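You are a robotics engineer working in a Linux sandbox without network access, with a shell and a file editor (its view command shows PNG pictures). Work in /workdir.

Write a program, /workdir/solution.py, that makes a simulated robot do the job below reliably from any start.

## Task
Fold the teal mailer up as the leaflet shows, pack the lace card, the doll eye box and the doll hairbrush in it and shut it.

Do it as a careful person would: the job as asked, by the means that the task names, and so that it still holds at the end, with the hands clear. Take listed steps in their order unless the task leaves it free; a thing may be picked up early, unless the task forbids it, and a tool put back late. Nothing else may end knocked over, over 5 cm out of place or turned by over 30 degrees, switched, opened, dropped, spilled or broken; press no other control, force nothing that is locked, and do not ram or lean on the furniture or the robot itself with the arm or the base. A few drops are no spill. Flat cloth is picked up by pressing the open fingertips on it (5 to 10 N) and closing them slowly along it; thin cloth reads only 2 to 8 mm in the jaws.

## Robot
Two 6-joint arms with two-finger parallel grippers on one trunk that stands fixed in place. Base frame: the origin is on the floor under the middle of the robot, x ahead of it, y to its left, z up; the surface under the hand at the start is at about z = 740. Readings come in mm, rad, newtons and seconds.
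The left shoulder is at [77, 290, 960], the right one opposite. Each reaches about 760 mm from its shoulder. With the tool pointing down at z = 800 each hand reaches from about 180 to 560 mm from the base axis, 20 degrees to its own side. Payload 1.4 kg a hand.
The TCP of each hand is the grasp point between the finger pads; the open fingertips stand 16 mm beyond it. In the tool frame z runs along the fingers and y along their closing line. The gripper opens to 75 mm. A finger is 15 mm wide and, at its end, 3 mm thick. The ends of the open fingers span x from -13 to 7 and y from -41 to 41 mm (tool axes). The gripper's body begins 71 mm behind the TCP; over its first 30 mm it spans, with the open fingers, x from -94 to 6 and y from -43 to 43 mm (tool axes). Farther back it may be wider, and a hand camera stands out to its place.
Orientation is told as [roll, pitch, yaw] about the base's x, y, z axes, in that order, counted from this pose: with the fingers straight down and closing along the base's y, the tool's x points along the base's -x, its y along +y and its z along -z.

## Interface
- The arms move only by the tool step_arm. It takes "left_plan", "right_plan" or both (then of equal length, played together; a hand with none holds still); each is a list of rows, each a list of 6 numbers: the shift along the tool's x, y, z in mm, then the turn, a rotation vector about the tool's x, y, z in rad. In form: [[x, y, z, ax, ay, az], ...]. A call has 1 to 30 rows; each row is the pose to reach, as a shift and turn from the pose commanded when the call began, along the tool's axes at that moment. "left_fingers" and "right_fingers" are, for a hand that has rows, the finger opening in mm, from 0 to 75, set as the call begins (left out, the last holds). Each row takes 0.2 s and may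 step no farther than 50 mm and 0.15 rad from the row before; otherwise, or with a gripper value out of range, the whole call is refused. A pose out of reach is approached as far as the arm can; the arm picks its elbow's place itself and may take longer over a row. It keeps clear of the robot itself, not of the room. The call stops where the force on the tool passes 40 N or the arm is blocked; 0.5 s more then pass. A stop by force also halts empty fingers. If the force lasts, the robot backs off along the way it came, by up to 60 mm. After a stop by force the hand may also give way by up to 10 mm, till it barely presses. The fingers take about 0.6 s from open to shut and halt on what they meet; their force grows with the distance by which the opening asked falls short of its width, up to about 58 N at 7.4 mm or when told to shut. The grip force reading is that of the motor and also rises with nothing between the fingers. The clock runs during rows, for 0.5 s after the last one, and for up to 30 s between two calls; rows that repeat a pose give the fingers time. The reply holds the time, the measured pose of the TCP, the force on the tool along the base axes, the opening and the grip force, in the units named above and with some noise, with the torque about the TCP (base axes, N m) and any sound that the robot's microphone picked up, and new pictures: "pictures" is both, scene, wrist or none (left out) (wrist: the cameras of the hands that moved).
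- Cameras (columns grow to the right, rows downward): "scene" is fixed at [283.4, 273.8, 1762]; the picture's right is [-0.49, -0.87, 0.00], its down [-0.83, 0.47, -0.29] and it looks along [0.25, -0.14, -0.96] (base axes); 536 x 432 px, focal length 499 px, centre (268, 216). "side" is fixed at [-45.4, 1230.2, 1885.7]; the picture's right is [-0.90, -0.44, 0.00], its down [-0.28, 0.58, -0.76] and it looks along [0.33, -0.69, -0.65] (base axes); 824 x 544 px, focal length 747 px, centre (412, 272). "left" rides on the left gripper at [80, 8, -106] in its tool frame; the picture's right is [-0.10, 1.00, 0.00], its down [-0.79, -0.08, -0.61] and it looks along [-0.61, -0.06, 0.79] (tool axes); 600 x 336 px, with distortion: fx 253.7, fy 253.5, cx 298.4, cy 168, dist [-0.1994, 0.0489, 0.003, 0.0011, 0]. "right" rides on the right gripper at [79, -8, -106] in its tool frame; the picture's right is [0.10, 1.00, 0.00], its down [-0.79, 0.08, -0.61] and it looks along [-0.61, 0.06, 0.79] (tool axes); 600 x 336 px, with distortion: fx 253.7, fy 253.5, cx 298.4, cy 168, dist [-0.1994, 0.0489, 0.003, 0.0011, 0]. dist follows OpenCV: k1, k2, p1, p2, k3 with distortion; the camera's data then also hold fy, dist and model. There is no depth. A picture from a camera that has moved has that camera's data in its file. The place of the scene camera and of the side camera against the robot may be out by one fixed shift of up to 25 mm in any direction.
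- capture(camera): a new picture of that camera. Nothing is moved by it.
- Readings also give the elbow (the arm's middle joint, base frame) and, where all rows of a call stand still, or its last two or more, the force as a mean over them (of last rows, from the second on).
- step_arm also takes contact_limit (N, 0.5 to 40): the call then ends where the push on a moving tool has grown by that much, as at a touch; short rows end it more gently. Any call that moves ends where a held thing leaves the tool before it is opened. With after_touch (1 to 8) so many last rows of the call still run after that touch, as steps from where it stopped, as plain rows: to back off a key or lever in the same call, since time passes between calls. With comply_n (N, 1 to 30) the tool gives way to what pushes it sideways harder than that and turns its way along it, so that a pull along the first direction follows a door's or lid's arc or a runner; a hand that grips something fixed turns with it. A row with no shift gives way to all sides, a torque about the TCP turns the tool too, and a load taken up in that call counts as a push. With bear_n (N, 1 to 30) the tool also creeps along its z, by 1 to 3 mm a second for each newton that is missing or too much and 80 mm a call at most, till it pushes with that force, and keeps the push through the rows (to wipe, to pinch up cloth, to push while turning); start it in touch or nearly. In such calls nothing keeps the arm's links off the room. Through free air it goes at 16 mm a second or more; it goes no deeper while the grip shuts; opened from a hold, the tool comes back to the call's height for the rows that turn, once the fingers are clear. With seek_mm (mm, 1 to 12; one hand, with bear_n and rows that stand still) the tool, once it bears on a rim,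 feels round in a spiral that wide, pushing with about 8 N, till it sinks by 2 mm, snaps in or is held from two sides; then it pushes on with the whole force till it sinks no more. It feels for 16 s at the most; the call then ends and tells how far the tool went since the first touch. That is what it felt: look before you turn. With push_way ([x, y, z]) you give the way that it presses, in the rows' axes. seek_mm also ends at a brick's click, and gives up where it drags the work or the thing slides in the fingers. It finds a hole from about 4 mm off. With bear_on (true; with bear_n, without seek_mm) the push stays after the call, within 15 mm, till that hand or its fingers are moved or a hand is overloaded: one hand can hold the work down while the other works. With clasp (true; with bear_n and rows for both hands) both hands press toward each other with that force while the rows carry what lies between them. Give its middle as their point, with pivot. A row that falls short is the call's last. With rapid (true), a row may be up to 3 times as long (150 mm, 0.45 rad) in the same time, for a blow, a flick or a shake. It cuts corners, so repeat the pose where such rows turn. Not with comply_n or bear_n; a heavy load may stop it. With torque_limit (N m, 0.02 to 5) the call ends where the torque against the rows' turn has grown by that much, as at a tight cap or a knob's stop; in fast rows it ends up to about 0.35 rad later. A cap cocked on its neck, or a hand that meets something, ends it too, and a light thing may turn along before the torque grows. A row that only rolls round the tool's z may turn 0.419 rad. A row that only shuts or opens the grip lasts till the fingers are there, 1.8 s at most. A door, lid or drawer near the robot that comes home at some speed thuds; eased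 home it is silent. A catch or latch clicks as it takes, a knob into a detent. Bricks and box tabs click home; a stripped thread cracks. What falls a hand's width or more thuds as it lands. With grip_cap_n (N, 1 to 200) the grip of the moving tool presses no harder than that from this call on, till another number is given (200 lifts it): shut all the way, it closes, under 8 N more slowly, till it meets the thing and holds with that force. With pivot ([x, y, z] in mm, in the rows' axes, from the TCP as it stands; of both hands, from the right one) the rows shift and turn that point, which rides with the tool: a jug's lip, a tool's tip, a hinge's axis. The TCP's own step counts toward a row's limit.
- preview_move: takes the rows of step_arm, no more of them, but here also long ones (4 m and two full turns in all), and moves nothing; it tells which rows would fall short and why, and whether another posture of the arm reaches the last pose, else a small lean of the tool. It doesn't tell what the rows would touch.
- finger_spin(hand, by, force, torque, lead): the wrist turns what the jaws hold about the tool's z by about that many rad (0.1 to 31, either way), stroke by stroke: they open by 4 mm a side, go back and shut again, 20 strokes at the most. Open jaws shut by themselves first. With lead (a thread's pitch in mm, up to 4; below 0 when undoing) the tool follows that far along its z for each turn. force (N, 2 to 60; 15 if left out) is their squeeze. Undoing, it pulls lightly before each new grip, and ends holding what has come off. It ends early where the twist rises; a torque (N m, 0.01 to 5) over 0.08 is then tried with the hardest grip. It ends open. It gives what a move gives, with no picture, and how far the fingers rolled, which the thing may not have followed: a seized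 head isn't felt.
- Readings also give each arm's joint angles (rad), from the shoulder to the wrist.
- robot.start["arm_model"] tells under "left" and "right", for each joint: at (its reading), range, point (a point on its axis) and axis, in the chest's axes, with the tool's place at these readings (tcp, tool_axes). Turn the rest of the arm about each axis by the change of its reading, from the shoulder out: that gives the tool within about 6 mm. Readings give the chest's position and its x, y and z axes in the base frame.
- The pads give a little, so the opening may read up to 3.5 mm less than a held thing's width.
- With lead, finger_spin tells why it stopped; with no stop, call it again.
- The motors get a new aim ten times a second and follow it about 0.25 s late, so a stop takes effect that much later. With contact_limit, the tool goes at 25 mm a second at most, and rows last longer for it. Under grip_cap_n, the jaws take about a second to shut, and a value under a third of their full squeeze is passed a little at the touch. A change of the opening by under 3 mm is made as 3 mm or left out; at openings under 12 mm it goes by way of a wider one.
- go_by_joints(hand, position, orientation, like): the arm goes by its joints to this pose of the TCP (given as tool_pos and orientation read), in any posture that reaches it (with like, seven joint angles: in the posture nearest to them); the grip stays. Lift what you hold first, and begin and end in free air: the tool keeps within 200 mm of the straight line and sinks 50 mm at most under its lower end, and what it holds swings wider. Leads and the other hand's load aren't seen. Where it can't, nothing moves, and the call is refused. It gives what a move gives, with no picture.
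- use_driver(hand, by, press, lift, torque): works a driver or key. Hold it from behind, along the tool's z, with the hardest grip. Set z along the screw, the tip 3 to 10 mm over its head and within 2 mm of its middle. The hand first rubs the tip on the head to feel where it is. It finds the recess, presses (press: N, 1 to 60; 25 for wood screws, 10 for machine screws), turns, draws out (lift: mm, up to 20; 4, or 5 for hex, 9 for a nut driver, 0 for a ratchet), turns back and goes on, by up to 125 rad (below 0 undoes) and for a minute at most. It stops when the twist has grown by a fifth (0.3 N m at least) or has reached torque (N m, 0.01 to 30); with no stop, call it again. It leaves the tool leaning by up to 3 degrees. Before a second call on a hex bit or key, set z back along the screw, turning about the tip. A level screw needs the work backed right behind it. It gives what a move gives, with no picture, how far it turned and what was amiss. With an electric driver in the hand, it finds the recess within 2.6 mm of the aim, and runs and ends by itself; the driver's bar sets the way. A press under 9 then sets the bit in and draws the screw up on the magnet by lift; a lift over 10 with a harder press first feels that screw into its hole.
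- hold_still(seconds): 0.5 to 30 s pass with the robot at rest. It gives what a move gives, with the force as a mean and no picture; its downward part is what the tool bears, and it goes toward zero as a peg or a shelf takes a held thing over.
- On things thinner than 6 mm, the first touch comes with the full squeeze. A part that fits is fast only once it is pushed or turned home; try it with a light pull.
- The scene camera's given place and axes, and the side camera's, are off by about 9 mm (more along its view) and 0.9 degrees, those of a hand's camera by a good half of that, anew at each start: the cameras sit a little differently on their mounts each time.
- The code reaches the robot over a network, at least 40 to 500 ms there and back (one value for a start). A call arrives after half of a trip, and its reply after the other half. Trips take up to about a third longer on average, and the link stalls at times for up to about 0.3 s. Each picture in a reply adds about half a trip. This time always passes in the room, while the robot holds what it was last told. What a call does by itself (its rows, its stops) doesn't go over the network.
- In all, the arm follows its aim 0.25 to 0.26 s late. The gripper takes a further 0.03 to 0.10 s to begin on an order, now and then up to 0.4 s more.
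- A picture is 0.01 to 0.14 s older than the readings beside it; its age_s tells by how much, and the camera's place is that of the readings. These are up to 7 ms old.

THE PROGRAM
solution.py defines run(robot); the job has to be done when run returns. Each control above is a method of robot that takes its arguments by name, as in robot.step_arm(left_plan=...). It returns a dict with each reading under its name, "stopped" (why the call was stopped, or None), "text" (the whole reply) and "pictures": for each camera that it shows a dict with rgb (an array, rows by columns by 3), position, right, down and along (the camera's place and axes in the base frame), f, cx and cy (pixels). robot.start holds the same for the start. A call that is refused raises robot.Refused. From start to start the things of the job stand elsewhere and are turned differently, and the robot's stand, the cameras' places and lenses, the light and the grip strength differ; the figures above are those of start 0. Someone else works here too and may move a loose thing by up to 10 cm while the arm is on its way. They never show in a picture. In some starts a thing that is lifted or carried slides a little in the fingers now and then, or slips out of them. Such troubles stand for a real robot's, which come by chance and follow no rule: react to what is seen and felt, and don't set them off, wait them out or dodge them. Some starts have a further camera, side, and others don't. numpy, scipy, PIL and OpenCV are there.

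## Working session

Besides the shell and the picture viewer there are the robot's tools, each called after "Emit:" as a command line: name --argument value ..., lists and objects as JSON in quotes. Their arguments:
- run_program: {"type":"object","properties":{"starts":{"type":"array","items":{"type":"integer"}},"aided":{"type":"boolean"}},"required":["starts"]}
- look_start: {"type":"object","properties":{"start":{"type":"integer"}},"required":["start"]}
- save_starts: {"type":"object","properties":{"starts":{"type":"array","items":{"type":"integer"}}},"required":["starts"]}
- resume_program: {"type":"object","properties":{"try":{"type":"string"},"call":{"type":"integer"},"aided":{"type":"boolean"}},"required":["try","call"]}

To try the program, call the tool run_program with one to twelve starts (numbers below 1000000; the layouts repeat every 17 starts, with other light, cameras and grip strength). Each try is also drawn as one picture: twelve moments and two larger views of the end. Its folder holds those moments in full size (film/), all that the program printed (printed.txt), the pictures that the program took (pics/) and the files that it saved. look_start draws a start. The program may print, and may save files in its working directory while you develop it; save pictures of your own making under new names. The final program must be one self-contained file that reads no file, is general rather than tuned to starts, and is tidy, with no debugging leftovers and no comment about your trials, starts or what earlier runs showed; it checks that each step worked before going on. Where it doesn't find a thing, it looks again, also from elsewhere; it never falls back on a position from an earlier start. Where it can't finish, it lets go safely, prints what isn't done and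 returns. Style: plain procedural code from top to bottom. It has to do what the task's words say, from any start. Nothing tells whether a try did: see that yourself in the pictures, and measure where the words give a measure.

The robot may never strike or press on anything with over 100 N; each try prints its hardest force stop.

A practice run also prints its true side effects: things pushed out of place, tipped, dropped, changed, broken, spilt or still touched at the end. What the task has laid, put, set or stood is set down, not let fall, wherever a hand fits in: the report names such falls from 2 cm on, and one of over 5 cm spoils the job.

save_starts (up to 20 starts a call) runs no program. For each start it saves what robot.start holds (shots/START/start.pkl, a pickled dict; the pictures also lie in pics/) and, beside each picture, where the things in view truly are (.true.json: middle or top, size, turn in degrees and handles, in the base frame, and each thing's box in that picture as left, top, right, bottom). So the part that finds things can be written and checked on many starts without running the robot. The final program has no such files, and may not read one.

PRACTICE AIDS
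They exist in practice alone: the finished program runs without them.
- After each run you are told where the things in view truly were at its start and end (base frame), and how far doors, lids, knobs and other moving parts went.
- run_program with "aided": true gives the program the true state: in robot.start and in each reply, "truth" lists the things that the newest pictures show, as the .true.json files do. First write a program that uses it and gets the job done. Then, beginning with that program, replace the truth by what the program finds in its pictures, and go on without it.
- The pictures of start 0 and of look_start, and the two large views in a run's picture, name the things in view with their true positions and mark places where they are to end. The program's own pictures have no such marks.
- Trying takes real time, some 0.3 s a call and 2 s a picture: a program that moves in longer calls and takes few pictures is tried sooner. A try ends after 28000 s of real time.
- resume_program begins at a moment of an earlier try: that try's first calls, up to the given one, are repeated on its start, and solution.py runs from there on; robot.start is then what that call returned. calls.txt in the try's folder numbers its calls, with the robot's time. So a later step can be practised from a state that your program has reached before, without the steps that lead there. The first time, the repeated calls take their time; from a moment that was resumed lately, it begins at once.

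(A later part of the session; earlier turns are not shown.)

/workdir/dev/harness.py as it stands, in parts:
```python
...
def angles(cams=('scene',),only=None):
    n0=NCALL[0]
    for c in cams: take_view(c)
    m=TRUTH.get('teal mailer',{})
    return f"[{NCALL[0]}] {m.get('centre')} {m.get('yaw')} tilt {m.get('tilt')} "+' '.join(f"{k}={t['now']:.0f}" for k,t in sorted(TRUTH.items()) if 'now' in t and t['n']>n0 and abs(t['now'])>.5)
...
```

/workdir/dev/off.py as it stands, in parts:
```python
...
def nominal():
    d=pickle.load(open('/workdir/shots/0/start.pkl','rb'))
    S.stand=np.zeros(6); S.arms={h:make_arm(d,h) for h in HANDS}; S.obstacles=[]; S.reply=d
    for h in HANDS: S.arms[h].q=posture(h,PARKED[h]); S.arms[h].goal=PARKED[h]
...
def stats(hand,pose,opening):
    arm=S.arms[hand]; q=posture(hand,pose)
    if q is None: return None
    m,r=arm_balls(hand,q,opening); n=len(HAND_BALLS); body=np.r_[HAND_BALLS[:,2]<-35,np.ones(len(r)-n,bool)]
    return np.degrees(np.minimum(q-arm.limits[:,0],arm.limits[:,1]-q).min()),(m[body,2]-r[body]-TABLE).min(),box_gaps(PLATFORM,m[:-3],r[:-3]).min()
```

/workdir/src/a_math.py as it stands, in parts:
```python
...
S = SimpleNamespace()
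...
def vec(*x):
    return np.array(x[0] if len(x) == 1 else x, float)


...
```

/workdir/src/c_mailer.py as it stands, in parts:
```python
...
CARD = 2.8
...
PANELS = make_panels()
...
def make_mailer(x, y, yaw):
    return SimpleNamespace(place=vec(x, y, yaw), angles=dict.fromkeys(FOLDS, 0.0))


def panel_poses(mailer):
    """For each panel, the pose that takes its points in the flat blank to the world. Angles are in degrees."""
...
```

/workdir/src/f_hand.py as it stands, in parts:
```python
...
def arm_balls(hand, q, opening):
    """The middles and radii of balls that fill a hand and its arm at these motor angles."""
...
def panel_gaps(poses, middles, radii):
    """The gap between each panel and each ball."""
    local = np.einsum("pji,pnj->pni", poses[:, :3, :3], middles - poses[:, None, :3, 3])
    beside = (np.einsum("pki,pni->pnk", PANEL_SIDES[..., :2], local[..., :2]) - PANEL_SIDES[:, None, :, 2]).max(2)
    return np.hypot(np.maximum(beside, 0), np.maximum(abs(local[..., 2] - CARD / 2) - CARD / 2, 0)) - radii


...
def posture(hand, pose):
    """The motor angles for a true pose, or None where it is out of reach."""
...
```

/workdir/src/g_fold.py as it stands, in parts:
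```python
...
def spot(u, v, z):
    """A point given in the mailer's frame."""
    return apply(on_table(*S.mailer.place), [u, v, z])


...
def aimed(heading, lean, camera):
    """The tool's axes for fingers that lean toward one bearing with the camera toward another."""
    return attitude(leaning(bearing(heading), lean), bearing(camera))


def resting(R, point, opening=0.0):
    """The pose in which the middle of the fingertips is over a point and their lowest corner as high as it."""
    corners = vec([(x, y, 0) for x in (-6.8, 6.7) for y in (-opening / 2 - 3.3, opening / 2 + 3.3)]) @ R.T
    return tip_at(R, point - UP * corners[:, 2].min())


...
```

```bash
cd /workdir; cat src/d_vision.py src/d_vision2.py src/e_start.py
```

```text
# ---------------------------------------------------------------- seeing

# A finger's edges as its camera sees them (tool frame, y from the finger's inner face).
FINGER_CORNERS = vec([[9.32, 2.24, 8.31], [9.34, 7.37, -20.41], [9.78, 21.58, -48.43],
                      [10.83, -0.86, 12.37], [-2.44, -1.52, 10.53], [-43.19, 0.97, -34.16]])


def project(picture, camera, points):
    local = (np.asarray(points, float) - camera[:3, 3]) @ camera[:3, :3]
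    depth = np.maximum(local[..., 2], 1e-3)
    x, y = np.clip(local[..., 0] / depth, -9, 9), np.clip(local[..., 1] / depth, -9, 9)
    if "dist" in picture:
        k1, k2, p1, p2, k3 = picture["dist"]
        r = x * x + y * y
        grow = 1 + r * (k1 + r * (k2 + r * k3))
        x, y = x * grow + 2 * p1 * x * y + p2 * (r + 2 * x * x), y * grow + p1 * (r + 2 * y * y) + 2 * p2 * x * y
    return np.stack([picture["f"] * x + picture["cx"], picture.get("fy", picture["f"]) * y + picture["cy"]], -1)


def take_view(name):
    """A new picture, with what is known of its camera's place."""
    view = SimpleNamespace(name=name, picture=call("capture", camera=name)["pictures"][name])
    rgb = view.picture["rgb"].astype(np.float32)
    view.teal, view.bright = (rgb[..., 1] + rgb[..., 2]) / 2 - rgb[..., 0], rgb[..., 1]
    if name in HANDS:
        arm = S.arms[name]
        view.q, view.way, view.opening = arm.q.copy(), arm.way.copy(), S.reply[name + "_grip_width"]
        view.torques = weight_torques(arm, arm.q)
        view.camera = true_pose(name) @ true_mount(arm)
    else:
        view.camera = S.fixed_cameras.setdefault(name, camera_pose(view.picture))
    return view


def from_above(view, image, corner, size, z=TABLE, pitch=2.0):
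    """An image of the view laid on a level plane; its rows run along x and its columns along y from the corner."""
    x, y = np.meshgrid(*[corner[i] + np.arange(0, size[i], pitch) for i in (0, 1)], indexing="ij")
    pixels = project(view.picture, view.camera, np.stack([x, y, np.full_like(x, z)], -1)).astype(np.float32)
    return cv2.remap(image, pixels[..., 0], pixels[..., 1], cv2.INTER_LINEAR)


def profiles(image, pixels, normals, reach):
    offsets = np.arange(-reach - 5, reach + 5.01, 0.5)
    at = pixels[:, None] + offsets[None, :, None] * normals[:, None]
    return offsets, map_coordinates(image, [at[..., 1], at[..., 0]], order=1, cval=np.nan)


def step_place(offsets, values, best):
    """The middle of the fall in each profile around its sample number best + 10."""
    falls, rows, near = np.nan_to_num(values[:, :-2] - values[:, 2:]), np.arange(len(best)), np.arange(-4, 5)
    weights = np.clip(falls[rows[:, None], best[:, None] + 9 + near], 0, None)
    weights = np.clip(weights - 0.3 * weights.max(1, keepdims=True), 0, None)
    return offsets[best + 10] + 0.5 * (weights @ near) / (weights.sum(1) + 1e-9)


def picture_normals(view, camera, points, tangents, outward):
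    pixels = project(view.picture, camera, points)
    along = unit(project(view.picture, camera, points + 0.3 * tangents) - pixels)
    normals = np.c_[along[:, 1], -along[:, 0]]
    return pixels, normals * np.sign(((project(view.picture, camera, points + 0.3 * outward) - pixels) * normals).sum(1))[:, None]


def find_rims(view, camera, mailer, reach):
    """Where the mailer's silhouette lies in a picture, within reach pixels of where the model has it."""
    poses, eye = panel_poses(mailer), camera[:3, 3]
    stack = vec(list(poses.values()))[RIM_PANEL]
    R, origin = stack[:, :3, :3], stack[:, :3, 3]
    flat = RIM_POINT + UP * CARD * (((eye - origin) * R[:, :, 2]).sum(1) > CARD / 2)[:, None]
    points, outward = np.einsum("nij,nj->ni", R, flat) + origin, np.einsum("nij,nj->ni", R, RIM_NORMAL)
    tangents, sight = np.cross(outward, R[:, :, 2]), points - eye
    across = unit(np.cross(tangents, sight))
    across *= np.sign((across * outward).sum(1))[:, None]
    pixel = np.linalg.norm(sight, axis=1, keepdims=True) / view.picture["f"]
    keep = (ray_hits(poses, eye, points - 0.3 * outward).min(1) > 0.985) & (unit(sight) @ camera[:3, 2] > 0.47)
    keep &= abs((unit(sight) * R[:, :, 2]).sum(1)) > 0.12
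    for gap in (1.0, 3.5):
        keep &= np.isinf(ray_hits(poses, eye, points + across * pixel * gap).min(1))
    pixels, normals = picture_normals(view, camera, points[keep], tangents[keep], outward[keep])
    offsets, teal = profiles(view.teal, pixels, normals, reach)
    bright = np.nan_to_num(profiles(view.bright, pixels, normals, reach)[1])
    fall = np.nan_to_num(teal[:, :-4] - teal[:, 4:], nan=-1)[:, 8:-8]
    inner, outer = teal[:, 5:-15], teal[:, 20:]
    fall[~((bright[:, 20:] > 62) & (outer < 0.45 * inner) & (inner > 0.22 * bright[:, 5:-15]))] = -1
    best = (fall / (1 + (offsets[10:-10] / (2 * reach)) ** 2)).argmax(1)
    found = fall[np.arange(len(best)), best] > 9
    seen = pixels + step_place(offsets, teal, best)[:, None] * normals
    return SimpleNamespace(panel=RIM_PANEL[keep][found], flat=flat[keep][found], seen=seen[found], normals=normals[found],
                           expected=RIM_PANEL[keep])


def rim_misses(view, camera, poses, rims):
    stack = poses[rims.panel]
    points = np.einsum("nij,nj->ni", stack[:, :3, :3], rims.flat) + stack[:, :3, 3]
    return ((project(view.picture, camera, points) - rims.seen) * rims.normals).sum(1)


def fit_pose(pose, find, misses, spread, reaches):
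    """Refines a camera's pose by edges; gives it with the information (inverse covariance) that the edges hold."""
    x, information, good = np.zeros(6), np.zeros((6, 6)), 0
    for reach in reaches:
        edges = find(pose @ nudge(x), reach)
        if len(edges.seen) < 12:
            return pose, np.zeros((6, 6)), 0
        for _ in range(4):
            r, Jm = jacobian(lambda y: misses(pose @ nudge(y), edges), x, spread * 1e-3)
            weights = 1 / (1 + (r / (reach / 7)) ** 2) / (reach / 4) ** 2
            information = Jm.T @ (Jm * weights[:, None])
            x = x - np.linalg.solve(information + np.diag(spread ** -2.0), Jm.T @ (weights * r) + x / spread ** 2)
        good = int((abs(r) < 0.6).sum())
    return pose @ nudge(x), information, good


def locate_camera(view, mailer, spread, reaches):
    poses = vec(list(panel_poses(mailer).values()))
    return fit_pose(view.camera, lambda camera, reach: find_rims(view, camera, mailer, reach),
                    lambda camera, rims: rim_misses(view, camera, poses, rims), spread, reaches)


def find_fingers(view, mount, reach):
    """Where the fingers' edges lie in a hand's picture, within reach pixels of where this mount has them."""
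    lines = [(0, 1, 8, (0, 1, 0)), (1, 2, 8, (0, 1, 0)), (0, 3, 1, (0, 0, 1))]
    if view.opening > 20:
        lines += [(3, 4, 3, (0, -1, 0)), (4, 5, 8, (0, -1, 0))]
    rows = []
    for a, b, count, outward in lines:
        along = FINGER_CORNERS[b] - FINGER_CORNERS[a]
        for t in np.linspace(0, 1, count + 2)[1:-1]:
            rows += [vec([FINGER_CORNERS[a] + t * along + (0, view.opening / 2, 0), unit(along), outward]) * (1, s, 1) for s in (-1, 1)]
    points, tangents, outward = vec(rows).transpose(1, 0, 2)
    pixels, normals = picture_normals(view, mount, points, tangents, outward)
    offsets, bright = profiles(view.bright, pixels, normals, reach)
    level = np.log(np.nan_to_num(bright) + 25)
    rise = np.where(bright[:, 6:-14] < 75, (level[:, 4:] - level[:, :-4])[:, 8:-8], 0)
    best = rise.argmax(1)
    found = rise[np.arange(len(best)), best] > 0.3
    seen = pixels + step_place(offsets, -bright, best)[:, None] * normals
    return SimpleNamespace(points=points[found], seen=seen[found], normals=normals[found])


def locate_mount(view):
    arm = S.arms[view.name]
    return fit_pose(true_mount(arm), lambda mount, reach: find_fingers(view, mount, reach),
                    lambda mount, e: ((project(view.picture, mount, e.points) - e.seen) * e.normals).sum(1),
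                    ARM_SPREAD[24:], (20, 12, 6, 3, 3))


def search_blank(views):
    """The place (x, y, yaw) at which the flat blank best covers the teal on the table, and the share covered."""
    corner, size, pitch = vec(-150, -800), (1400, 1600), 5.0
    teal = sum(from_above(v, (v.teal > 0.25 * v.bright + 4).astype(np.float32), corner, size, pitch=pitch) for v in views)
    score, best = np.where(teal > 0.5, 1.0, -0.15).astype(np.float32), (-np.inf, None)
    for yaw in np.radians(np.arange(-180, 180, 3)):
        shape = np.zeros((141, 141), np.float32)
        for panel in PANELS.values():
            cells = (panel.outline @ turn([0, 0, yaw])[:2, :2].T / pitch + 70)[:, ::-1]
            cv2.fillPoly(shape, [np.round(cells).astype(np.int32)], 1.0)
        rim = cv2.dilate(shape, np.ones((9, 9))) - shape
        _, value, _, (column, row) = cv2.minMaxLoc(cv2.matchTemplate(score, shape - rim, cv2.TM_CCORR) / shape.sum())
        if value > best[0]:
            best = value, vec(*(corner + pitch * (vec(row, column) + 70)), yaw)
    return best[1], best[0]


# ---------------------------------------------------------------- calibrating

STAND_SPREAD = vec(6, 6, 15, 0.02, 0.02, 0.01)
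FIXED_SPREAD = vec(18, 18, 25, 0.016, 0.016, 0.016)
POSE_NOISE = vec(0.3, 0.3, 0.3, 0.0012, 0.0012, 0.0012)


def whitener(information, noise):
    """A matrix that scales a pose's miss to unit spread, given the edges' information and the model's own noise."""
    covariance = np.linalg.inv(information + np.diag((300 * noise) ** -2.0)) + np.diag(noise ** 2)
    return np.linalg.cholesky(np.linalg.inv(covariance)).T


def add_sighting(view, wide):
    """Keeps where a hand's camera stood against the flat blank and against its own fingers."""
    spread = vec(12, 12, 12, 0.04, 0.04, 0.04) if wide else vec(5, 5, 5, 0.015, 0.015, 0.015)
    camera, information, good = locate_camera(view, S.mailer, spread, (36, 24, 14, 8, 4, 3, 3) if wide else (16, 8, 4, 3, 3))
    mount, mount_information, mount_good = locate_mount(view)
    if good < 60:
        return False
    S.sightings.append(SimpleNamespace(
        hand=view.name, q=view.q, way=view.way, torques=view.torques, stay=len(S.stays) - 1,
        camera=inverse(on_table(*S.mailer.place)) @ camera, white=whitener(information, POSE_NOISE),
        mount=mount, mount_white=whitener(mount_information * (mount_good > 20), 5 * POSE_NOISE)))
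    return True


def calibrate():
    """Fits both arms' errors, the stand's and the blank's places to all sightings so far."""
    def misses(x, sighting):
        arm = S.arms[sighting.hand]
        errors, stand, place = x[:30], x[30:36], x[36:]
        mount = arm.mount @ nudge(errors[24:])
        tool = base_pose(arm, errors, stand) @ forward(arm, link_angles(errors, sighting.q, sighting.way, sighting.torques))[0]
        return np.r_[sighting.white @ twist_of(inverse(on_table(*place) @ sighting.camera) @ tool @ mount),
                     sighting.mount_white @ twist_of(inverse(sighting.mount) @ mount)]

    x = np.r_[S.arms["left"].errors, S.arms["right"].errors, S.stand, np.ravel(S.stays)]
    guess = np.r_[ARM_GUESS, ARM_GUESS, np.zeros(6), np.ravel(S.stays)]
    spread = np.r_[ARM_SPREAD, ARM_SPREAD, STAND_SPREAD, [40, 40, 0.2] * len(S.stays)]
    for _ in range(3):
        normal, slope, sizes = np.diag(spread ** -2.0), (x - guess) / spread ** 2, []
        for sighting in S.sightings:
            used = np.r_[30 * HANDS.index(sighting.hand) + np.arange(30), 60:66, 66 + 3 * sighting.stay + np.arange(3)]
            r, Jm = jacobian(lambda y: misses(y, sighting), x[used], spread[used] * 1e-3)
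            weights = np.repeat([1 / (1 + (part ** 2).sum() / 40) for part in (r[:6], r[6:])], 6)
            normal[np.ix_(used, used)] += Jm.T @ (Jm * weights[:, None])
            slope[used] += Jm.T @ (weights * r)
            sizes.append((np.linalg.norm(r[:6]), np.linalg.norm(r[6:])))
        x = x - np.linalg.solve(normal, slope)
    S.arms["left"].errors, S.arms["right"].errors, S.stand = x[:30], x[30:60], x[60:66]
    S.stays = list(x[66:].reshape(-1, 3))
    S.mailer.place = S.stays[-1].copy()
    return vec(sizes)


# ---------------------------------------------------------------- following the mailer

VIEW_SPREAD = {True: vec(0.6, 0.6, 0.6, 0.002, 0.002, 0.002), False: vec(1.5, 1.5, 1.5, 0.0015, 0.0015, 0.0015)}


def fit_mailer(views, shift, folds, reaches):
    """Fits the mailer's place (off by about shift mm) and these folds (name: degrees of doubt) to its silhouette."""
    names, count = list(folds), 3 + len(folds)
    guess = np.r_[S.mailer.place, [S.mailer.angles[n] for n in names], np.zeros(6 * len(views))]
    spread = np.r_[shift, shift, shift / 150, list(folds.values()), np.ravel([VIEW_SPREAD[v.name in HANDS] for v in views])]

    def shaped(x):
        return SimpleNamespace(place=x[:3], angles={**S.mailer.angles, **dict(zip(names, x[3:count]))})

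    x = guess.copy()
    for reach in reaches:
        rims = [find_rims(v, v.camera @ nudge(x[count + 6 * i:][:6]), shaped(x), reach) for i, v in enumerate(views)]
        for _ in range(3):
            steps = spread * 1e-3
            poses = [vec(list(panel_poses(shaped(x + np.eye(len(x))[k] * steps[k] * (k < count))).values())) for k in range(count + 1)]
            normal, slope, good = np.diag(spread ** -2.0), (x - guess) / spread ** 2, np.zeros(len(PANELS))
            for i, (view, edges) in enumerate(zip(views, rims)):
                own = np.arange(6) + count + 6 * i
                r, camera_part = jacobian(lambda y: rim_misses(view, view.camera @ nudge(y), poses[-1], edges), x[own], steps[own])
                camera = view.camera @ nudge(x[own])
                Jm = np.column_stack([(rim_misses(view, camera, poses[k], edges) - r) / steps[k] for k in range(count)] + [camera_part])
                weights, used = 1 / (1 + (r / (reach / 7)) ** 2) / (reach / 3) ** 2, np.r_[:count, own]
                normal[np.ix_(used, used)] += Jm.T @ (Jm * weights[:, None])
                slope[used] += Jm.T @ (weights * r)
                good += np.bincount(edges.panel[abs(r) < 1], minlength=len(PANELS))
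            x = x - np.linalg.solve(normal, slope)
    S.mailer = shaped(x)
    return dict(zip(PANELS, good)), np.sqrt(np.diag(np.linalg.inv(normal)))[:count]
# ---------------------------------------------------------------- getting ready

PARKED = {hand: frame(turn([0, 0, 0.5 * s]) @ DOWN, [230, 430 * s, 1020]) for hand, s in SIDES.items()}


def begin(robot):
    S.robot, S.reply, S.stand = robot, robot.start, np.zeros(6)
    S.arms = {hand: make_arm(robot.start, hand) for hand in HANDS}
    S.fixed_cameras, S.sightings, S.stays = {}, [], []
    for hand in HANDS:
        here = read_pose(robot.start, hand)
        jump(hand, frame(here[:3, :3], [*here[:2, 3], max(here[2, 3], 1000)]))
        follow(hand, [PARKED[hand]], step=45)


def viewpoints(hand, count, seed):
    """Varied poses of a hand from which its camera sees much of the blank, in a short order."""
    arm, random, chosen = S.arms[hand], np.random.default_rng(seed), []
    middle = apply(on_table(*S.mailer.place), [40, 0, 0])
    for _ in range(300 * count):
        place = middle + random.uniform((-130, -200, 70), (60, 200, 190))
        heading = np.arctan2(*(place - arm.points[0])[1::-1])
        R = turn([0, 0, heading + random.uniform(-1.6, 1.6)]) @ turn([*random.uniform(-0.6, 0.6, 2), 0]) @ DOWN
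        pose = frame(R, place)
        eye, sight = apply(pose, [80, 0, -106]), R @ vec(-0.4, 0, 0.9)
        if sight[2] > -0.65 or np.linalg.norm(eye + sight * (TABLE - eye[2]) / sight[2] - middle) > 110:
            continue
        if min(eye[0], place[0]) < 210 or place[0] > 560:
            continue
        q, miss = motor_angles(hand, pose, arm.q)
        if miss < 0.5 and min((q - arm.limits[:, 0]).min(), (arm.limits[:, 1] - q).min()) > 0.15:
            chosen.append((q, pose))
        if len(chosen) == count:
            break
    return sorted(chosen, key=lambda c: c[0][5])


def swing(hand, q, fingers=None):
    """Moves by the joints to these motor angles."""
    arm = S.arms[hand]
    n = int(np.ceil(max(abs(q - arm.q) / vec(0.08, 0.08, 0.08, 0.12, 0.12, 0.14)))) + 1
    send({hand: [arm.q + (q - arm.q) * min(i / n, 1) for i in range(1, n + 3)]}, {hand: fingers})
    arm.goal = true_pose(hand)


def learn_arm(hand, count, seed=0):
    """Looks at the flat blank from many poses and calibrates the arm by it."""
    for number, (q, _) in enumerate(viewpoints(hand, count, seed)):
        swing(hand, q, fingers=75 * (number % 2))
        call("hold_still", seconds=0.5)
        known = sum(s.hand == hand for s in S.sightings)
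        if add_sighting(take_view(hand), wide=known < 4) and known in (0, 1, 3):
            calibrate()
    return calibrate()
```

```bash
cd /workdir; cat src/f_hand.py src/g_fold.py dev/harness.py dev/off.py dev/e6.py dev/e7.py dev/e2.py dev/show.py dev/lg.py mk.sh
```

```text
# ---------------------------------------------------------------- keeping clear

def make_hand_balls():
    """Balls that fill the hand (tool frame): middle, radius and the sign with which each follows the opening."""
    balls = []
    for z, back, thick in ((14, -7.5, 3.3), (6, -10, 4), (-4, -17, 5), (-15, -27, 7), (-28, -39, 11), (-44, -55, 19), (-62, -90, 20)):
        for x in np.linspace(back + thick / 2, 8 - thick / 2, 2 + int((8 - back) / max(thick, 9))):
            balls += [(x, s * thick / 2, z, thick / 2, s) for s in (-1, 1)]
    balls += [(x, y, -86, 16, 0) for x in np.linspace(-80, -8, 4) for y in np.linspace(-31, 31, 4)]
    balls += [(-44, 0, z, 32, 0) for z in (-115, -140, -166)] + [(-82, 0, -112, 16, 0)]
    balls += [(x, 0, z, 8, 0) for x, z in ((0, -120), (20, -119), (40, -118), (60, -117))] + [(88, 0, -113, 22, 0)]
    return vec(balls)


HAND_BALLS = make_hand_balls()
FINGERTIP = HAND_BALLS[:, 2] > -10
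PLATFORM = (vec(-300, -430, 815), vec(150, 430, 892))


def make_panel_sides():
    """For each panel, the lines (normal, distance) around it."""
    sides = np.zeros((len(PANELS), 8, 3))
    for number, panel in enumerate(PANELS.values()):
        hull = cv2.convexHull(panel.outline.astype(np.float32))[:, 0].astype(float)
        normals = unit(np.roll(hull, -1, 0) - hull)[:, ::-1] * (1, -1)
        sides[number] = np.c_[normals, (normals * hull).sum(1)][np.arange(8) % len(hull)]
    return sides


PANEL_SIDES = make_panel_sides()


def arm_balls(hand, q, opening):
    """The middles and radii of balls that fill a hand and its arm at these motor angles."""
    arm = S.arms[hand]
    M, axes, points = forward(arm, link_angles(arm.errors, q, 0, weight_torques(arm, q)))
    middles = apply(M, HAND_BALLS[:, :3] + np.outer(HAND_BALLS[:, 4], (0, opening / 2, 0)))
    along = unit(points[3] - points[2])
    over = np.cross(along, axes[2])
    bend = points[2] + 60 * (0.97 * over + 0.24 * along) * np.sign(np.dot(over, points[2] - points[1]) + 1e-9)
    links = [(points[4] + 25 * axes[4], 38), (points[3], 38), ((points[3] + points[4]) / 2, 36), (points[2], 50)]
    links += [(bend + t * (points[3] - bend), 36) for t in np.linspace(0, 0.8, 5)]
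    links += [(points[1] + t * (points[2] - points[1]), 45) for t in (0.3, 0.55, 0.8)]
    middles = np.vstack([middles, [p for p, _ in links]])
    return apply(base_pose(arm, arm.errors, S.stand), middles), np.r_[HAND_BALLS[:, 3], [r for _, r in links]]


def panel_gaps(poses, middles, radii):
    """The gap between each panel and each ball."""
    local = np.einsum("pji,pnj->pni", poses[:, :3, :3], middles - poses[:, None, :3, 3])
    beside = (np.einsum("pki,pni->pnk", PANEL_SIDES[..., :2], local[..., :2]) - PANEL_SIDES[:, None, :, 2]).max(2)
    return np.hypot(np.maximum(beside, 0), np.maximum(abs(local[..., 2] - CARD / 2) - CARD / 2, 0)) - radii


def box_gaps(box, middles, radii):
    return np.linalg.norm(middles - np.clip(middles, *box), axis=1) - radii


def other(hand):
    return HANDS[1 - HANDS.index(hand)]


def surroundings(hand):
    """A function that tells how much room a hand and its arm have at given motor angles and opening."""
    poses, mate = vec(list(panel_poses(S.mailer).values())), S.arms[other(hand)]
    mate_middles, mate_radii = arm_balls(other(hand), mate.q, mate.opening)

    def room(q, opening):
        middles, radii = arm_balls(hand, q, opening)
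        gaps = [(middles[:, 2] - TABLE - radii).min(), panel_gaps(poses, middles, radii).min(),
                (cdist(middles, mate_middles) - radii[:, None] - mate_radii).min() - 10,
                box_gaps(PLATFORM, middles[:-3], radii[:-3]).min() - 15]
        return min(gaps + [box_gaps(box, middles, radii).min() for box in S.obstacles])
    return room


def joint_line(a, b):
    count = int(np.ceil(max(abs(b - a) / vec(0.07, 0.07, 0.08, 0.12, 0.12, 0.14)))) + 1
    return list(np.linspace(a, b, count + 1)[1:])


def posture(hand, pose):
    """The motor angles for a true pose, or None where it is out of reach."""
    arm = S.arms[hand]
    heading = arm.axes[0, 2] * np.arctan2(*(apply(pose, [-44, 0, -166]) - arm.points[0])[1::-1])
    for seed in (arm.q, *[vec(heading, 0.5, 1.6, 0.6, 1.57, roll) for roll in (0, 1.5, -1.5)]):
        q, miss = motor_angles(hand, pose, seed)
        if miss < 1:
            return q
    return None


def travel(hand, pose, fingers=None):
    """Takes a hand through free air to a true pose, by a detour where the direct way is too tight."""
    arm, room, random = S.arms[hand], surroundings(hand), np.random.default_rng(0)
    opening, end = arm.opening if fingers is None else fingers, posture(hand, pose)
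    if end is None:
        raise Trouble(f"the {hand} hand cannot reach {pose[:3, 3].round()}")
    widest, ends = max(opening, arm.opening), [(arm.q, true_pose(hand)), (end, pose)]
    slack = [(q, room(q, widest)) for q, _ in ends]

    def is_clear(a, b):
        return all(room(q, widest) > min([22] + [gap - 2 + 25 * abs(q - e).max() for e, gap in slack]) for q in joint_line(a, b))

    def stop_near(q, at):
        shift = random.normal(0, 40, 3) + (UP - at[:3, 2]) * random.uniform(0, 120)
        return motor_angles(hand, frame(at[:3, :3], at[:3, 3] + shift), q)[0]

    stops, links = [arm.q, end], np.zeros((2, 2))
    links[0, 1] = is_clear(arm.q, end) * (1e-3 + np.linalg.norm(end - arm.q))
    for attempt in range(150):
        lengths, previous = dijkstra(links, directed=False, indices=0, return_predecessors=True)
        if np.isfinite(lengths[1]):
            break
        stop = stop_near(*ends[attempt % 2])
        if attempt % 5 == 4:
            stop = stop + (motor_angles(hand, PARKED[hand], arm.q)[0] - stop) * random.uniform(0.3, 1, 6)
        if room(stop, widest) > 22:
            links = np.pad(links, (0, 1))
            for i in np.argsort([np.linalg.norm(s - stop) for s in stops])[:6].tolist() + [0, 1]:
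                links[i, -1] = links[i, -1] or is_clear(stops[i], stop) * np.linalg.norm(stops[i] - stop)
            stops.append(stop)
    else:
        raise Trouble(f"the {hand} hand finds no free way to {pose[:3, 3].round()}")
    aims, at = [], 1
    while at:
        aims, at = joint_line(stops[previous[at]], stops[at]) + aims, previous[at]
    way = np.sign(end - ([arm.q] + aims)[-2])
    arm.goal, arm.push = pose, np.zeros(3)
    return send({hand: aims + [end + way * (FRICTION + arm.errors[12:18])] * 2}, {hand: fingers})


# ---------------------------------------------------------------- placing the fingertips

def attitude(pointing, camera_side):
    """The tool's axes for fingers that point one way, with the hand's camera (tool x) toward another."""
    z = unit(pointing)
    x = unit(camera_side - z * np.dot(camera_side, z))
    return vec([x, np.cross(z, x), z]).T


def leaning(way, degrees):
    """Pointing down, and by so many degrees along a level way."""
    return unit(way) * np.sin(np.radians(degrees)) - UP * np.cos(np.radians(degrees))


def tip_at(R, point, tip=TIP):
    return frame(R, vec(point) - R @ tip)
# ---------------------------------------------------------------- working on the mailer

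def spot(u, v, z):
    """A point given in the mailer's frame."""
    return apply(on_table(*S.mailer.place), [u, v, z])


def way(u, v, z=0.0):
    """A direction given in the mailer's frame."""
    return on_table(*S.mailer.place)[:3, :3] @ vec(u, v, z)


def bearing(degrees):
    """A level direction, counted from the mailer's u toward its v."""
    return way(np.cos(np.radians(degrees)), np.sin(np.radians(degrees)))


def aimed(heading, lean, camera):
    """The tool's axes for fingers that lean toward one bearing with the camera toward another."""
    return attitude(leaning(bearing(heading), lean), bearing(camera))


def resting(R, point, opening=0.0):
    """The pose in which the middle of the fingertips is over a point and their lowest corner as high as it."""
    corners = vec([(x, y, 0) for x in (-6.8, 6.7) for y in (-opening / 2 - 3.3, opening / 2 + 3.3)]) @ R.T
    return tip_at(R, point - UP * corners[:, 2].min())


def raised(pose, shift):
    return frame(pose[:3, :3], pose[:3, 3] + shift)


def on_panel(name, angles, point):
    """Where a point of the flat blank gets to with some folds at other angles."""
    return apply(panel_poses(SimpleNamespace(place=S.mailer.place, angles={**S.mailer.angles, **angles}))[name], point)


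def press_down(hand, R, point, opening=0.0, force=12.0):
    """Sets the fingertips on a point and leaves them pressing there."""
    pose = resting(R, point, opening)
    travel(hand, raised(pose, 28 * UP), opening)
    follow(hand, [raised(pose, 6 * UP)], step=8)
    follow(hand, [pose, pose], step=2, push=[0 * UP, -force * UP])
    S.held_at = point


def lift_off(hand, height=28):
    follow(hand, [S.arms[hand].goal, raised(S.arms[hand].goal, height * UP)], step=12)


def drag(hand, point, R, goal, force=6.0):
    """Slides the blank to a place, under the open fingertips of one hand."""
    press_down(hand, R, point, opening=75, force=force)
    start, pose = S.mailer.place, S.arms[hand].goal
    count = int(max(np.hypot(*(goal - start)[:2]) / 8, abs(goal[2] - start[2]) / 0.03)) + 2
    moves = [on_table(*place) @ inverse(on_table(*start)) for place in np.linspace(start, goal, count)[1:]]
    along = unit(apply(moves[-1], point) - point)
    follow(hand, [pose] + [move @ pose for move in moves], step=12, push=force * (0.6 * along - UP), rest=2)
    note('slid')
    S.mailer.place = vec(goal)
    follow(hand, [S.arms[hand].goal], push=-force * UP)
    lift_off(hand)


def rub_up(hand, edge, inward, length, camera, degrees=60):
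    """Lifts a flap off the table by friction: upright fingers bear on its edge and carry it round its crease."""
    R = attitude(-UP, camera)
    face = TIP + R.T @ inward * 3.3
    across = np.cross(UP, inward)
    slant = np.dot(S.held_at - edge, across) / np.dot(S.held_at - edge, inward)
    travel(hand, tip_at(R, edge - 10 * inward + 30 * UP, face), 0)
    follow(hand, [tip_at(R, edge - 10 * inward + 8 * UP, face)], step=12)
    settle(hand)
    follow(hand, [tip_at(R, edge - 6 * inward, face)], step=2, push=-0.5 * UP)
    follow(hand, [tip_at(R, edge, face)] * 2, step=2, push=[-1.5 * UP, 8 * (inward + slant * across) - 1.5 * UP])
    arc = np.radians(np.linspace(0, degrees, 12)[1:])
    follow(hand, [tip_at(R, edge + length * (inward * (1 - np.cos(a)) + UP * np.sin(a)), face) for a in arc], step=10,
           push=[8 * ((inward + slant * across) * np.cos(a) - UP * np.sin(a)) + 0.5 * UP for a in arc])
    follow(hand, [raised(S.arms[hand].goal, -45 * inward)], step=10)


def back_wall_pose(angle):
    lean = np.interp(angle, (4, 15, 30, 45, 90, 110, 130, 150, 170), (57, 62, 70, 76, 78, 78, 72, 54, 50))
    point = on_panel("back", {"back": angle}, (110, 82, -3.5))
    return tip_at(aimed(-70, lean, 180), (*point[:2], max(point[2], TABLE + 4)))


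def sweep_back_wall(peak):
    start = back_wall_pose(0)
    travel("left", raised(start, 85 * bearing(110) + 30 * UP), 0)
    follow("left", [raised(start, 85 * bearing(110) + UP)], step=8)
    settle("left")
    follow("left", [raised(start, 30 * bearing(110)), raised(start, 18 * bearing(110) + 3 * UP), back_wall_pose(10)], step=5)
    note("under")
    for a in (45, 90, 130, peak):
        follow("left", [back_wall_pose(b) for b in np.linspace(getattr(S, "a", 10), a, 6)[1:]], step=10); S.a = a
        note(a)
    follow("left", [back_wall_pose(a) for a in np.linspace(peak, 65, 12)], step=12)
    follow("left", [raised(S.arms["left"].goal, 100 * bearing(110) + 20 * UP)], step=20)
# ---- development harness (not part of the final program)
import pickle, os, time, json
np.set_printoptions(precision=1, suppress=True, linewidth=200)
LOG=[]; NCALL=[0]; TRUTH={}
_call=call
def call(name,**a):
    r=_call(name,**a); NCALL[0]+=1
    for t in r.get('truth',[]): TRUTH[t['name'].replace('teal mailer ','')]=dict(t,n=NCALL[0])
    if r.get('stopped'): print('STOPPED',NCALL[0],r['stopped'])
    for l in r['text'].split('\n'):
        if 'out of reach' in l: print('  REACH',NCALL[0],l[:6],l[55:200])
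        if any(w in l.lower() for w in('sound','click','thud','heard')): print('  SOUND',NCALL[0],l)
    LOG.append(dict(n=NCALL[0],name=name,r={k:v for k,v in r.items() if k!='pictures'},true={h:true_pose(h) for h in HANDS},q={h:S.arms[h].q.copy() for h in HANDS},aim={h:S.arms[h].aim.copy() for h in HANDS},goal={h:getattr(S.arms[h],'goal',None) for h in HANDS}))
    return r
_take=take_view; VIEWS=[]
def take_view(name):
    v=_take(name); v.n=NCALL[0]; v.truth={k:t for k,t in TRUTH.items() if t['n']==NCALL[0]}
    import copy
    w=copy.copy(v); del w.teal,w.bright; w.mailer=copy.deepcopy(getattr(S,'mailer',None)); w.hands={h:true_pose(h) for h in HANDS}; w.qs={h:S.arms[h].q.copy() for h in HANDS}; w.openings={h:S.reply[h+'_grip_width'] for h in HANDS}; VIEWS.append(w); return v
def checkpoint(name):
    call('hold_still',seconds=0.5)
    d={k:v for k,v in vars(S).items() if k!='robot'}
    pickle.dump((d,NCALL[0]),open(f'ck_{name}.pkl','wb')); print('CHECKPOINT',name,'call',NCALL[0],'t',S.reply['time_s'])
def restore(robot,run,name):
    import glob
    d,n=pickle.load(open(glob.glob(f'/workdir/runs/{run:03d}_*/ck_{name}.pkl')[0],'rb')); vars(S).update(d); S.robot=robot; NCALL[0]=n
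    for a in S.arms.values(): a.push=getattr(a,'push',np.zeros(3))
    if abs(robot.start['time_s']-S.reply['time_s'])>.3: print('TIME MISMATCH',robot.start['time_s'],S.reply['time_s'])
    print('resumed; off by',[np.abs(vec(robot.start[h+'_tool_pos'])-S.reply[h+'_tool_pos']).max().round(2) for h in HANDS])
def angles(cams=('scene',),only=None):
    n0=NCALL[0]
    for c in cams: take_view(c)
    m=TRUTH.get('teal mailer',{})
    return f"[{NCALL[0]}] {m.get('centre')} {m.get('yaw')} tilt {m.get('tilt')} "+' '.join(f"{k}={t['now']:.0f}" for k,t in sorted(TRUTH.items()) if 'now' in t and t['n']>n0 and abs(t['now'])>.5)
def dump(): pickle.dump(dict(log=LOG,views=VIEWS,S={k:v for k,v in vars(S).items() if k!='robot'}),open('log.pkl','wb'))
def run(robot):
    t=time.time()
    try: main(robot)
    finally: dump(); print('real',round(time.time()-t),'cpu',round(time.process_time()))
def tname(k): return k.replace(' wall top',' top').replace(' wall','').replace('lid wing','wing').replace('tuck flap','tuck')
def note(label,cams=('scene',)):
    n0=NCALL[0]; views=[take_view(c) for c in cams]
    m=TRUTH.get('teal mailer',{}); A={tname(k):t['now'] for k,t in TRUTH.items() if 'now' in t and t['n']>n0}
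    short=lambda k:''.join(w[0].upper() for w in k.split()[:-1])+k.split()[-1]
    print(f"{label} [{NCALL[0]}] {m.get('centre')} {m.get('yaw',0)+90:.0f} t{m.get('tilt')}",' '.join(f"{short(k)}={a:.0f}" for k,a in sorted(A.items()) if abs(a)>1.5),'F',*[np.round(S.reply[h+'_contact_force']).astype(int) for h in HANDS])
    return views
def sync(label,cams=('scene','left','right'),shift=4):
    views=note(label,cams)
    S.mailer.angles.update({tname(k):t['now'] for k,t in TRUTH.items() if 'now' in t and tname(k) in FOLDS})
    good,sd=fit_mailer([v for v in views if v.name in HANDS],shift,{},(16,8,4,3))
    print('   fit',S.mailer.place[:2],round(np.degrees(S.mailer.place[2]),1),int(sum(good.values())),sd[:2])
# offline access to the program's code
import sys; sys.path.insert(0,'/workdir/dev')
from util import load,wr,grid,proj,rect
import pickle,glob,copy,time
for _f in sorted(glob.glob('/workdir/src/*.py')): exec(compile(open(_f).read(),_f,'exec'))
np.set_printoptions(precision=1, suppress=True, linewidth=200)
def nominal():
    d=pickle.load(open('/workdir/shots/0/start.pkl','rb'))
    S.stand=np.zeros(6); S.arms={h:make_arm(d,h) for h in HANDS}; S.obstacles=[]; S.reply=d
    for h in HANDS: S.arms[h].q=posture(h,PARKED[h]); S.arms[h].goal=PARKED[h]
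def check(hand,pose,opening,angles=None,label='',skip=(),mate=None):
    """prints reach margin and clearances of a pose"""
    if angles: S.mailer.angles.update(angles)
    arm=S.arms[hand]; q=posture(hand,pose)
    if q is None: print(label,'UNREACHABLE',pose[:3,3],pose[:3,2]*10); return None
    arm.q=q; arm.opening=opening; m,r=arm_balls(hand,q,opening); n=len(HAND_BALLS); body=np.r_[~FINGERTIP,np.ones(len(r)-n,bool)]
    g=panel_gaps(vec(list(panel_poses(S.mailer).values())),m[body],r[body]).min(1); names=list(PANELS)
    o=[i for i in np.argsort(g) if names[i] not in skip][:2]
    mm,mr=arm_balls(other(hand),S.arms[other(hand)].q,S.arms[other(hand)].opening)
    mg=np.minimum(q-arm.limits[:,0],arm.limits[:,1]-q)
    print(label,'q',np.degrees(q).round().astype(int),'lim %d'%np.degrees(mg.min()),'table %d'%(m[body,2]-r[body]-TABLE).min(),'plat %d'%box_gaps(PLATFORM,m[:-3],r[:-3]).min(),'mate %d'%(cdist(m,mm)-r[:,None]-mr).min(),' '.join('%s %d'%(names[i],g[i]) for i in o),'ymin %d'%(m[:n+3,1]-r[:n+3]).min() if hand=='right' else '')
    return q
def held(name,angles,point,pointing,side):
    m=SimpleNamespace(place=S.mailer.place,angles={**S.mailer.angles,**angles})
    return panel_poses(m)[name]@frame(attitude(vec(pointing),vec(side)),point)
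def stats(hand,pose,opening):
    arm=S.arms[hand]; q=posture(hand,pose)
    if q is None: return None
    m,r=arm_balls(hand,q,opening); n=len(HAND_BALLS); body=np.r_[HAND_BALLS[:,2]<-35,np.ones(len(r)-n,bool)]
    return np.degrees(np.minimum(q-arm.limits[:,0],arm.limits[:,1]-q).min()),(m[body,2]-r[body]-TABLE).min(),box_gaps(PLATFORM,m[:-3],r[:-3]).min()
def main(robot):
    restore(robot,4,'cal'); S.obstacles=[]
    for i in range(2):
        drag('left',spot(45,40,CARD),aimed(0,0,180),vec(368,100,0),12)
        travel('left',tip_at(aimed(0,0,150),spot(-40,90,170)),0); sync('dragged',('scene','left'),8)
    checkpoint('placed')
    press_down('right',aimed(45,25,180),spot(88,-60,CARD),force=15); note('held')
    rub_up('left',spot(88,151.5,0),way(0,-1),57,way(-1,0)); sync('ear',('scene','left'))
    lift_off('right')
    press_down('right',aimed(78,50,180),spot(-45,-86,CARD),force=15); sync('held',('scene','left'))
    checkpoint('ear')
    sweep_back_wall(168); sync('back',('scene','left','side'))
    checkpoint('back')
def main(robot):
    restore(robot,12,'placed'); h='left'
    press_down('right',aimed(45,25,180),spot(88,-60,CARD),force=15)
    rub_up(h,spot(88,151.5,0),way(0,-1),57,way(-1,0))
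    def P(a,R,side=-1,r=42): return tip_at(R,on_panel('left back ear',{'left back ear':a},(88,94.5+r,1.4+side*4.7)))
    def rep(s): note(f'{s} {felt(h)} {apply(inverse(on_table(*S.mailer.place))@true_pose(h),TIP)}',(h,))
    R=aimed(-90,45,180); V=aimed(-90,0,180)
    follow(h,[tip_at(R,spot(88,166,30)),tip_at(R,spot(88,161,5)),tip_at(R,spot(88,137,5))],step=8)
    follow(h,[P(a,R) for a in np.arange(15,71,10)]+[P(80,V),P(90,V),P(100,V)],step=8); rep('up')
    follow(h,[P(115,V)],step=4); rep('up'); follow(h,[P(100,V)],step=4); rep('down')
    follow(h,[P(a,V) for a in np.arange(100,151,10)]+[P(160,V),P(175,V)],step=8); rep('peak')
    follow(h,[P(a,V) for a in np.arange(170,119,-10)],step=8); rep('down120')
    follow(h,[P(130,V)],step=4); rep('up130')
    follow(h,[P(a,V) for a in np.arange(120,69,-10)],step=8); rep('free')
    follow(h,[P(70,V,r=80),P(120,V,r=80),P(120,V,1)],step=15)
    for A in (75,60,40,20,3):
        follow(h,[P(a,V,1) for a in np.arange(110,A,-10)]+[P(A,V,1)],step=10); rep(f'back to {A}')
        follow(h,[P(a,V,1) for a in np.arange(A,111,10)],step=12); rep('free')
    follow(h,[P(110,V,r=85),tip_at(R,spot(88,170,70)),tip_at(R,spot(88,161,5)),tip_at(R,spot(88,137,5))],step=12)
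    for A in (70,110):
        follow(h,[P(a,R) for a in np.arange(15,A+1,5)],step=12); rep(f'fwd {A}')
        follow(h,[P(a,R) for a in np.arange(A,14,-10)],step=12); rep('free')
def main(robot):
    begin(robot)
    place,score=search_blank([take_view('scene')]); print(place,score)
    S.mailer=make_mailer(*place); S.stays=[place]
    for h in HANDS:
        print(learn_arm(h,12).T); follow(h,[PARKED[h]],step=45)
    for h in HANDS: e=S.arms[h].errors; print(e[:18]*1000,e[18:21],e[21:24]*1000,e[24:27],e[27:]*1000)
    print(S.stand[:3],S.stand[3:]*1000,S.mailer.place[:2],np.degrees(S.mailer.place[2]))
    checkpoint('cal')
import sys; sys.path.insert(0,'/workdir/dev')
from util import *
if __name__=='__main__':
    # show.py run cols scale crop(x0,y0,x1,y1|-) n | lo-hi[:cam] ...
    V=load(sys.argv[1])['views']; cols=int(sys.argv[2]); sc=float(sys.argv[3]); crop=sys.argv[4]; ims=[]
    for a in sys.argv[5:]:
        r=a.split(':'); lo,hi=map(int,(r[0].split('-')*2)[:2])
        for v in V:
            if lo<=v.n<=hi and (len(r)<2 or v.name in r[1]):
                im=v.picture['rgb']
                if v.name in('left','right'): im=im[::-1,::-1]
                if crop!='-': x0,y0,x1,y1=map(int,crop.split(',')); im=im[y0:y1,x0:x1]
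                im=cv2.resize(im,None,fx=sc,fy=sc,interpolation=cv2.INTER_CUBIC if sc>1 else cv2.INTER_AREA); im=(255*(im/255)**.8).astype(np.uint8)
                cv2.putText(im,f'{v.n} {v.name}',(3,14),0,.5,(255,255,0),1); ims.append(im)
    wr('a',grid(ims,cols))
# lg.py run hand lo hi : tip (mailer frame at end), goal error, force
exec(open('/workdir/dev/off.py').read())
L=load(sys.argv[1]); h=sys.argv[2]; lo,hi=int(sys.argv[3]),int(sys.argv[4])
for e in L['log']:
    if lo<=e['n']<=hi and e['name']!='capture':
        t=apply(e['true'][h],TIP); g=apply(e['goal'][h],TIP); r=e['r']
        print(e['n'],'%.0fs'%r['time_s'],'tip',t-[0,0,740],'err',t-g,'rot %.1f'%np.degrees(np.linalg.norm(rotvec_of(e['true'][h][:3,:3].T@e['goal'][h][:3,:3]))),'F',r[h+'_contact_force'],'w',r[h+'_grip_width'],'aim-q',((e['aim'][h]-e['q'][h])*1000).round().astype(int),r['stopped'] or '')
        if len(sys.argv)>5: print(r['text'][:int(sys.argv[5])])
#!/bin/bash
cd /workdir; cat src/*.py dev/harness.py "$@" > solution.py; python3 -m py_compile solution.py
```

View /workdir/start0/pics/000_side.png

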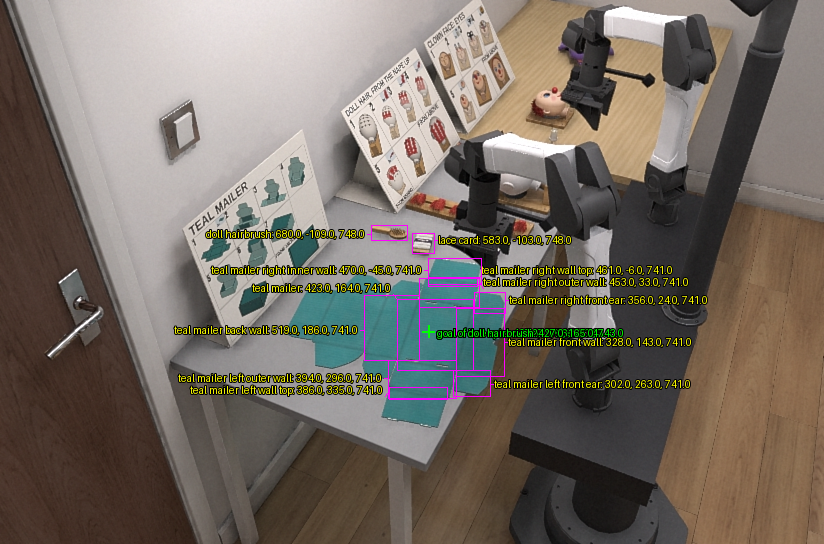

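View /workdir/start0/pics/000_scene.png

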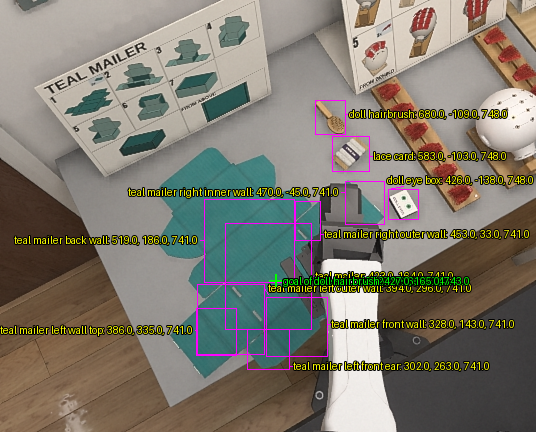

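```bash
cd /workdir; cat > tmp/h1.py <<'E'
exec(open('/workdir/dev/off.py').read())
nominal(); S.mailer=make_mailer(368,100,0)
res=[]
P={a:vec(list(panel_poses(SimpleNamespace(place=S.mailer.place,angles={**S.mailer.angles,'back':a})).values()))[[2,3,4,6,7,12,13]] for a in range(60,170,5)}
print(list(PANELS))
idx=[2,3,4,6,7,12,13]
for u,v in((-15,60),(-25,40)):
  res=[]
  for hd in range(15,100,15):
    for lean in(25,38,50,57):
      for cam in range(0,360,30):
        R=aimed(hd,lean,cam); pose=resting(R,spot(u,v,CARD)); st=stats('right',pose,0)
        if st is None or st[0]<8 or st[1]<8 or st[2]<30: continue
        q=posture('right',pose); m,r=arm_balls('right',q,0)
        for a in range(60,170,5):
            S.mailer.angles['back']=a
            g=panel_gaps(vec(list(panel_poses(S.mailer).values())),m,r)[idx].min()
            if g<4: break
        res.append((a,hd,lean,cam,np.round(st)))
  res.sort(key=lambda r:-r[0]); print(u,v); [print(r) for r in res[:10]]
E
python3 tmp/h1.py
```

```text
['floor', 'front', 'back', 'lid', 'tuck', 'left front ear', 'left back ear', 'left wing', 'left outer', 'left top', 'left inner', 'right front ear', 'right back ear', 'right wing', 'right outer', 'right top', 'right inner']
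-15 60
(130, 15, 38, 270, array([56., 38., 57.]))
(130, 15, 38, 300, array([56., 32., 43.]))
(130, 15, 50, 240, array([49., 31., 39.]))
(130, 45, 50, 270, array([64., 31., 40.]))
(125, 30, 38, 270, array([63., 39., 66.]))
(125, 30, 38, 300, array([60., 37., 51.]))
(125, 30, 50, 240, array([60., 19., 46.]))
(125, 30, 57, 150, array([27., 23., 32.]))
(125, 45, 38, 270, array([67., 40., 83.]))
(125, 45, 57, 120, array([13., 11., 47.]))
-25 40
(135, 45, 50, 270, array([61., 31., 31.]))
(130, 15, 38, 270, array([58., 38., 47.]))
(130, 15, 38, 300, array([57., 32., 33.]))
(130, 30, 38, 270, array([66., 39., 57.]))
(130, 30, 38, 300, array([60., 37., 41.]))
(130, 30, 50, 240, array([60., 19., 39.]))
(130, 45, 57, 120, array([14., 11., 37.]))
(125, 15, 38, 240, array([59., 40., 65.]))
(125, 15, 50, 150, array([23., 31., 31.]))
(125, 45, 38, 270, array([71., 40., 74.]))
```

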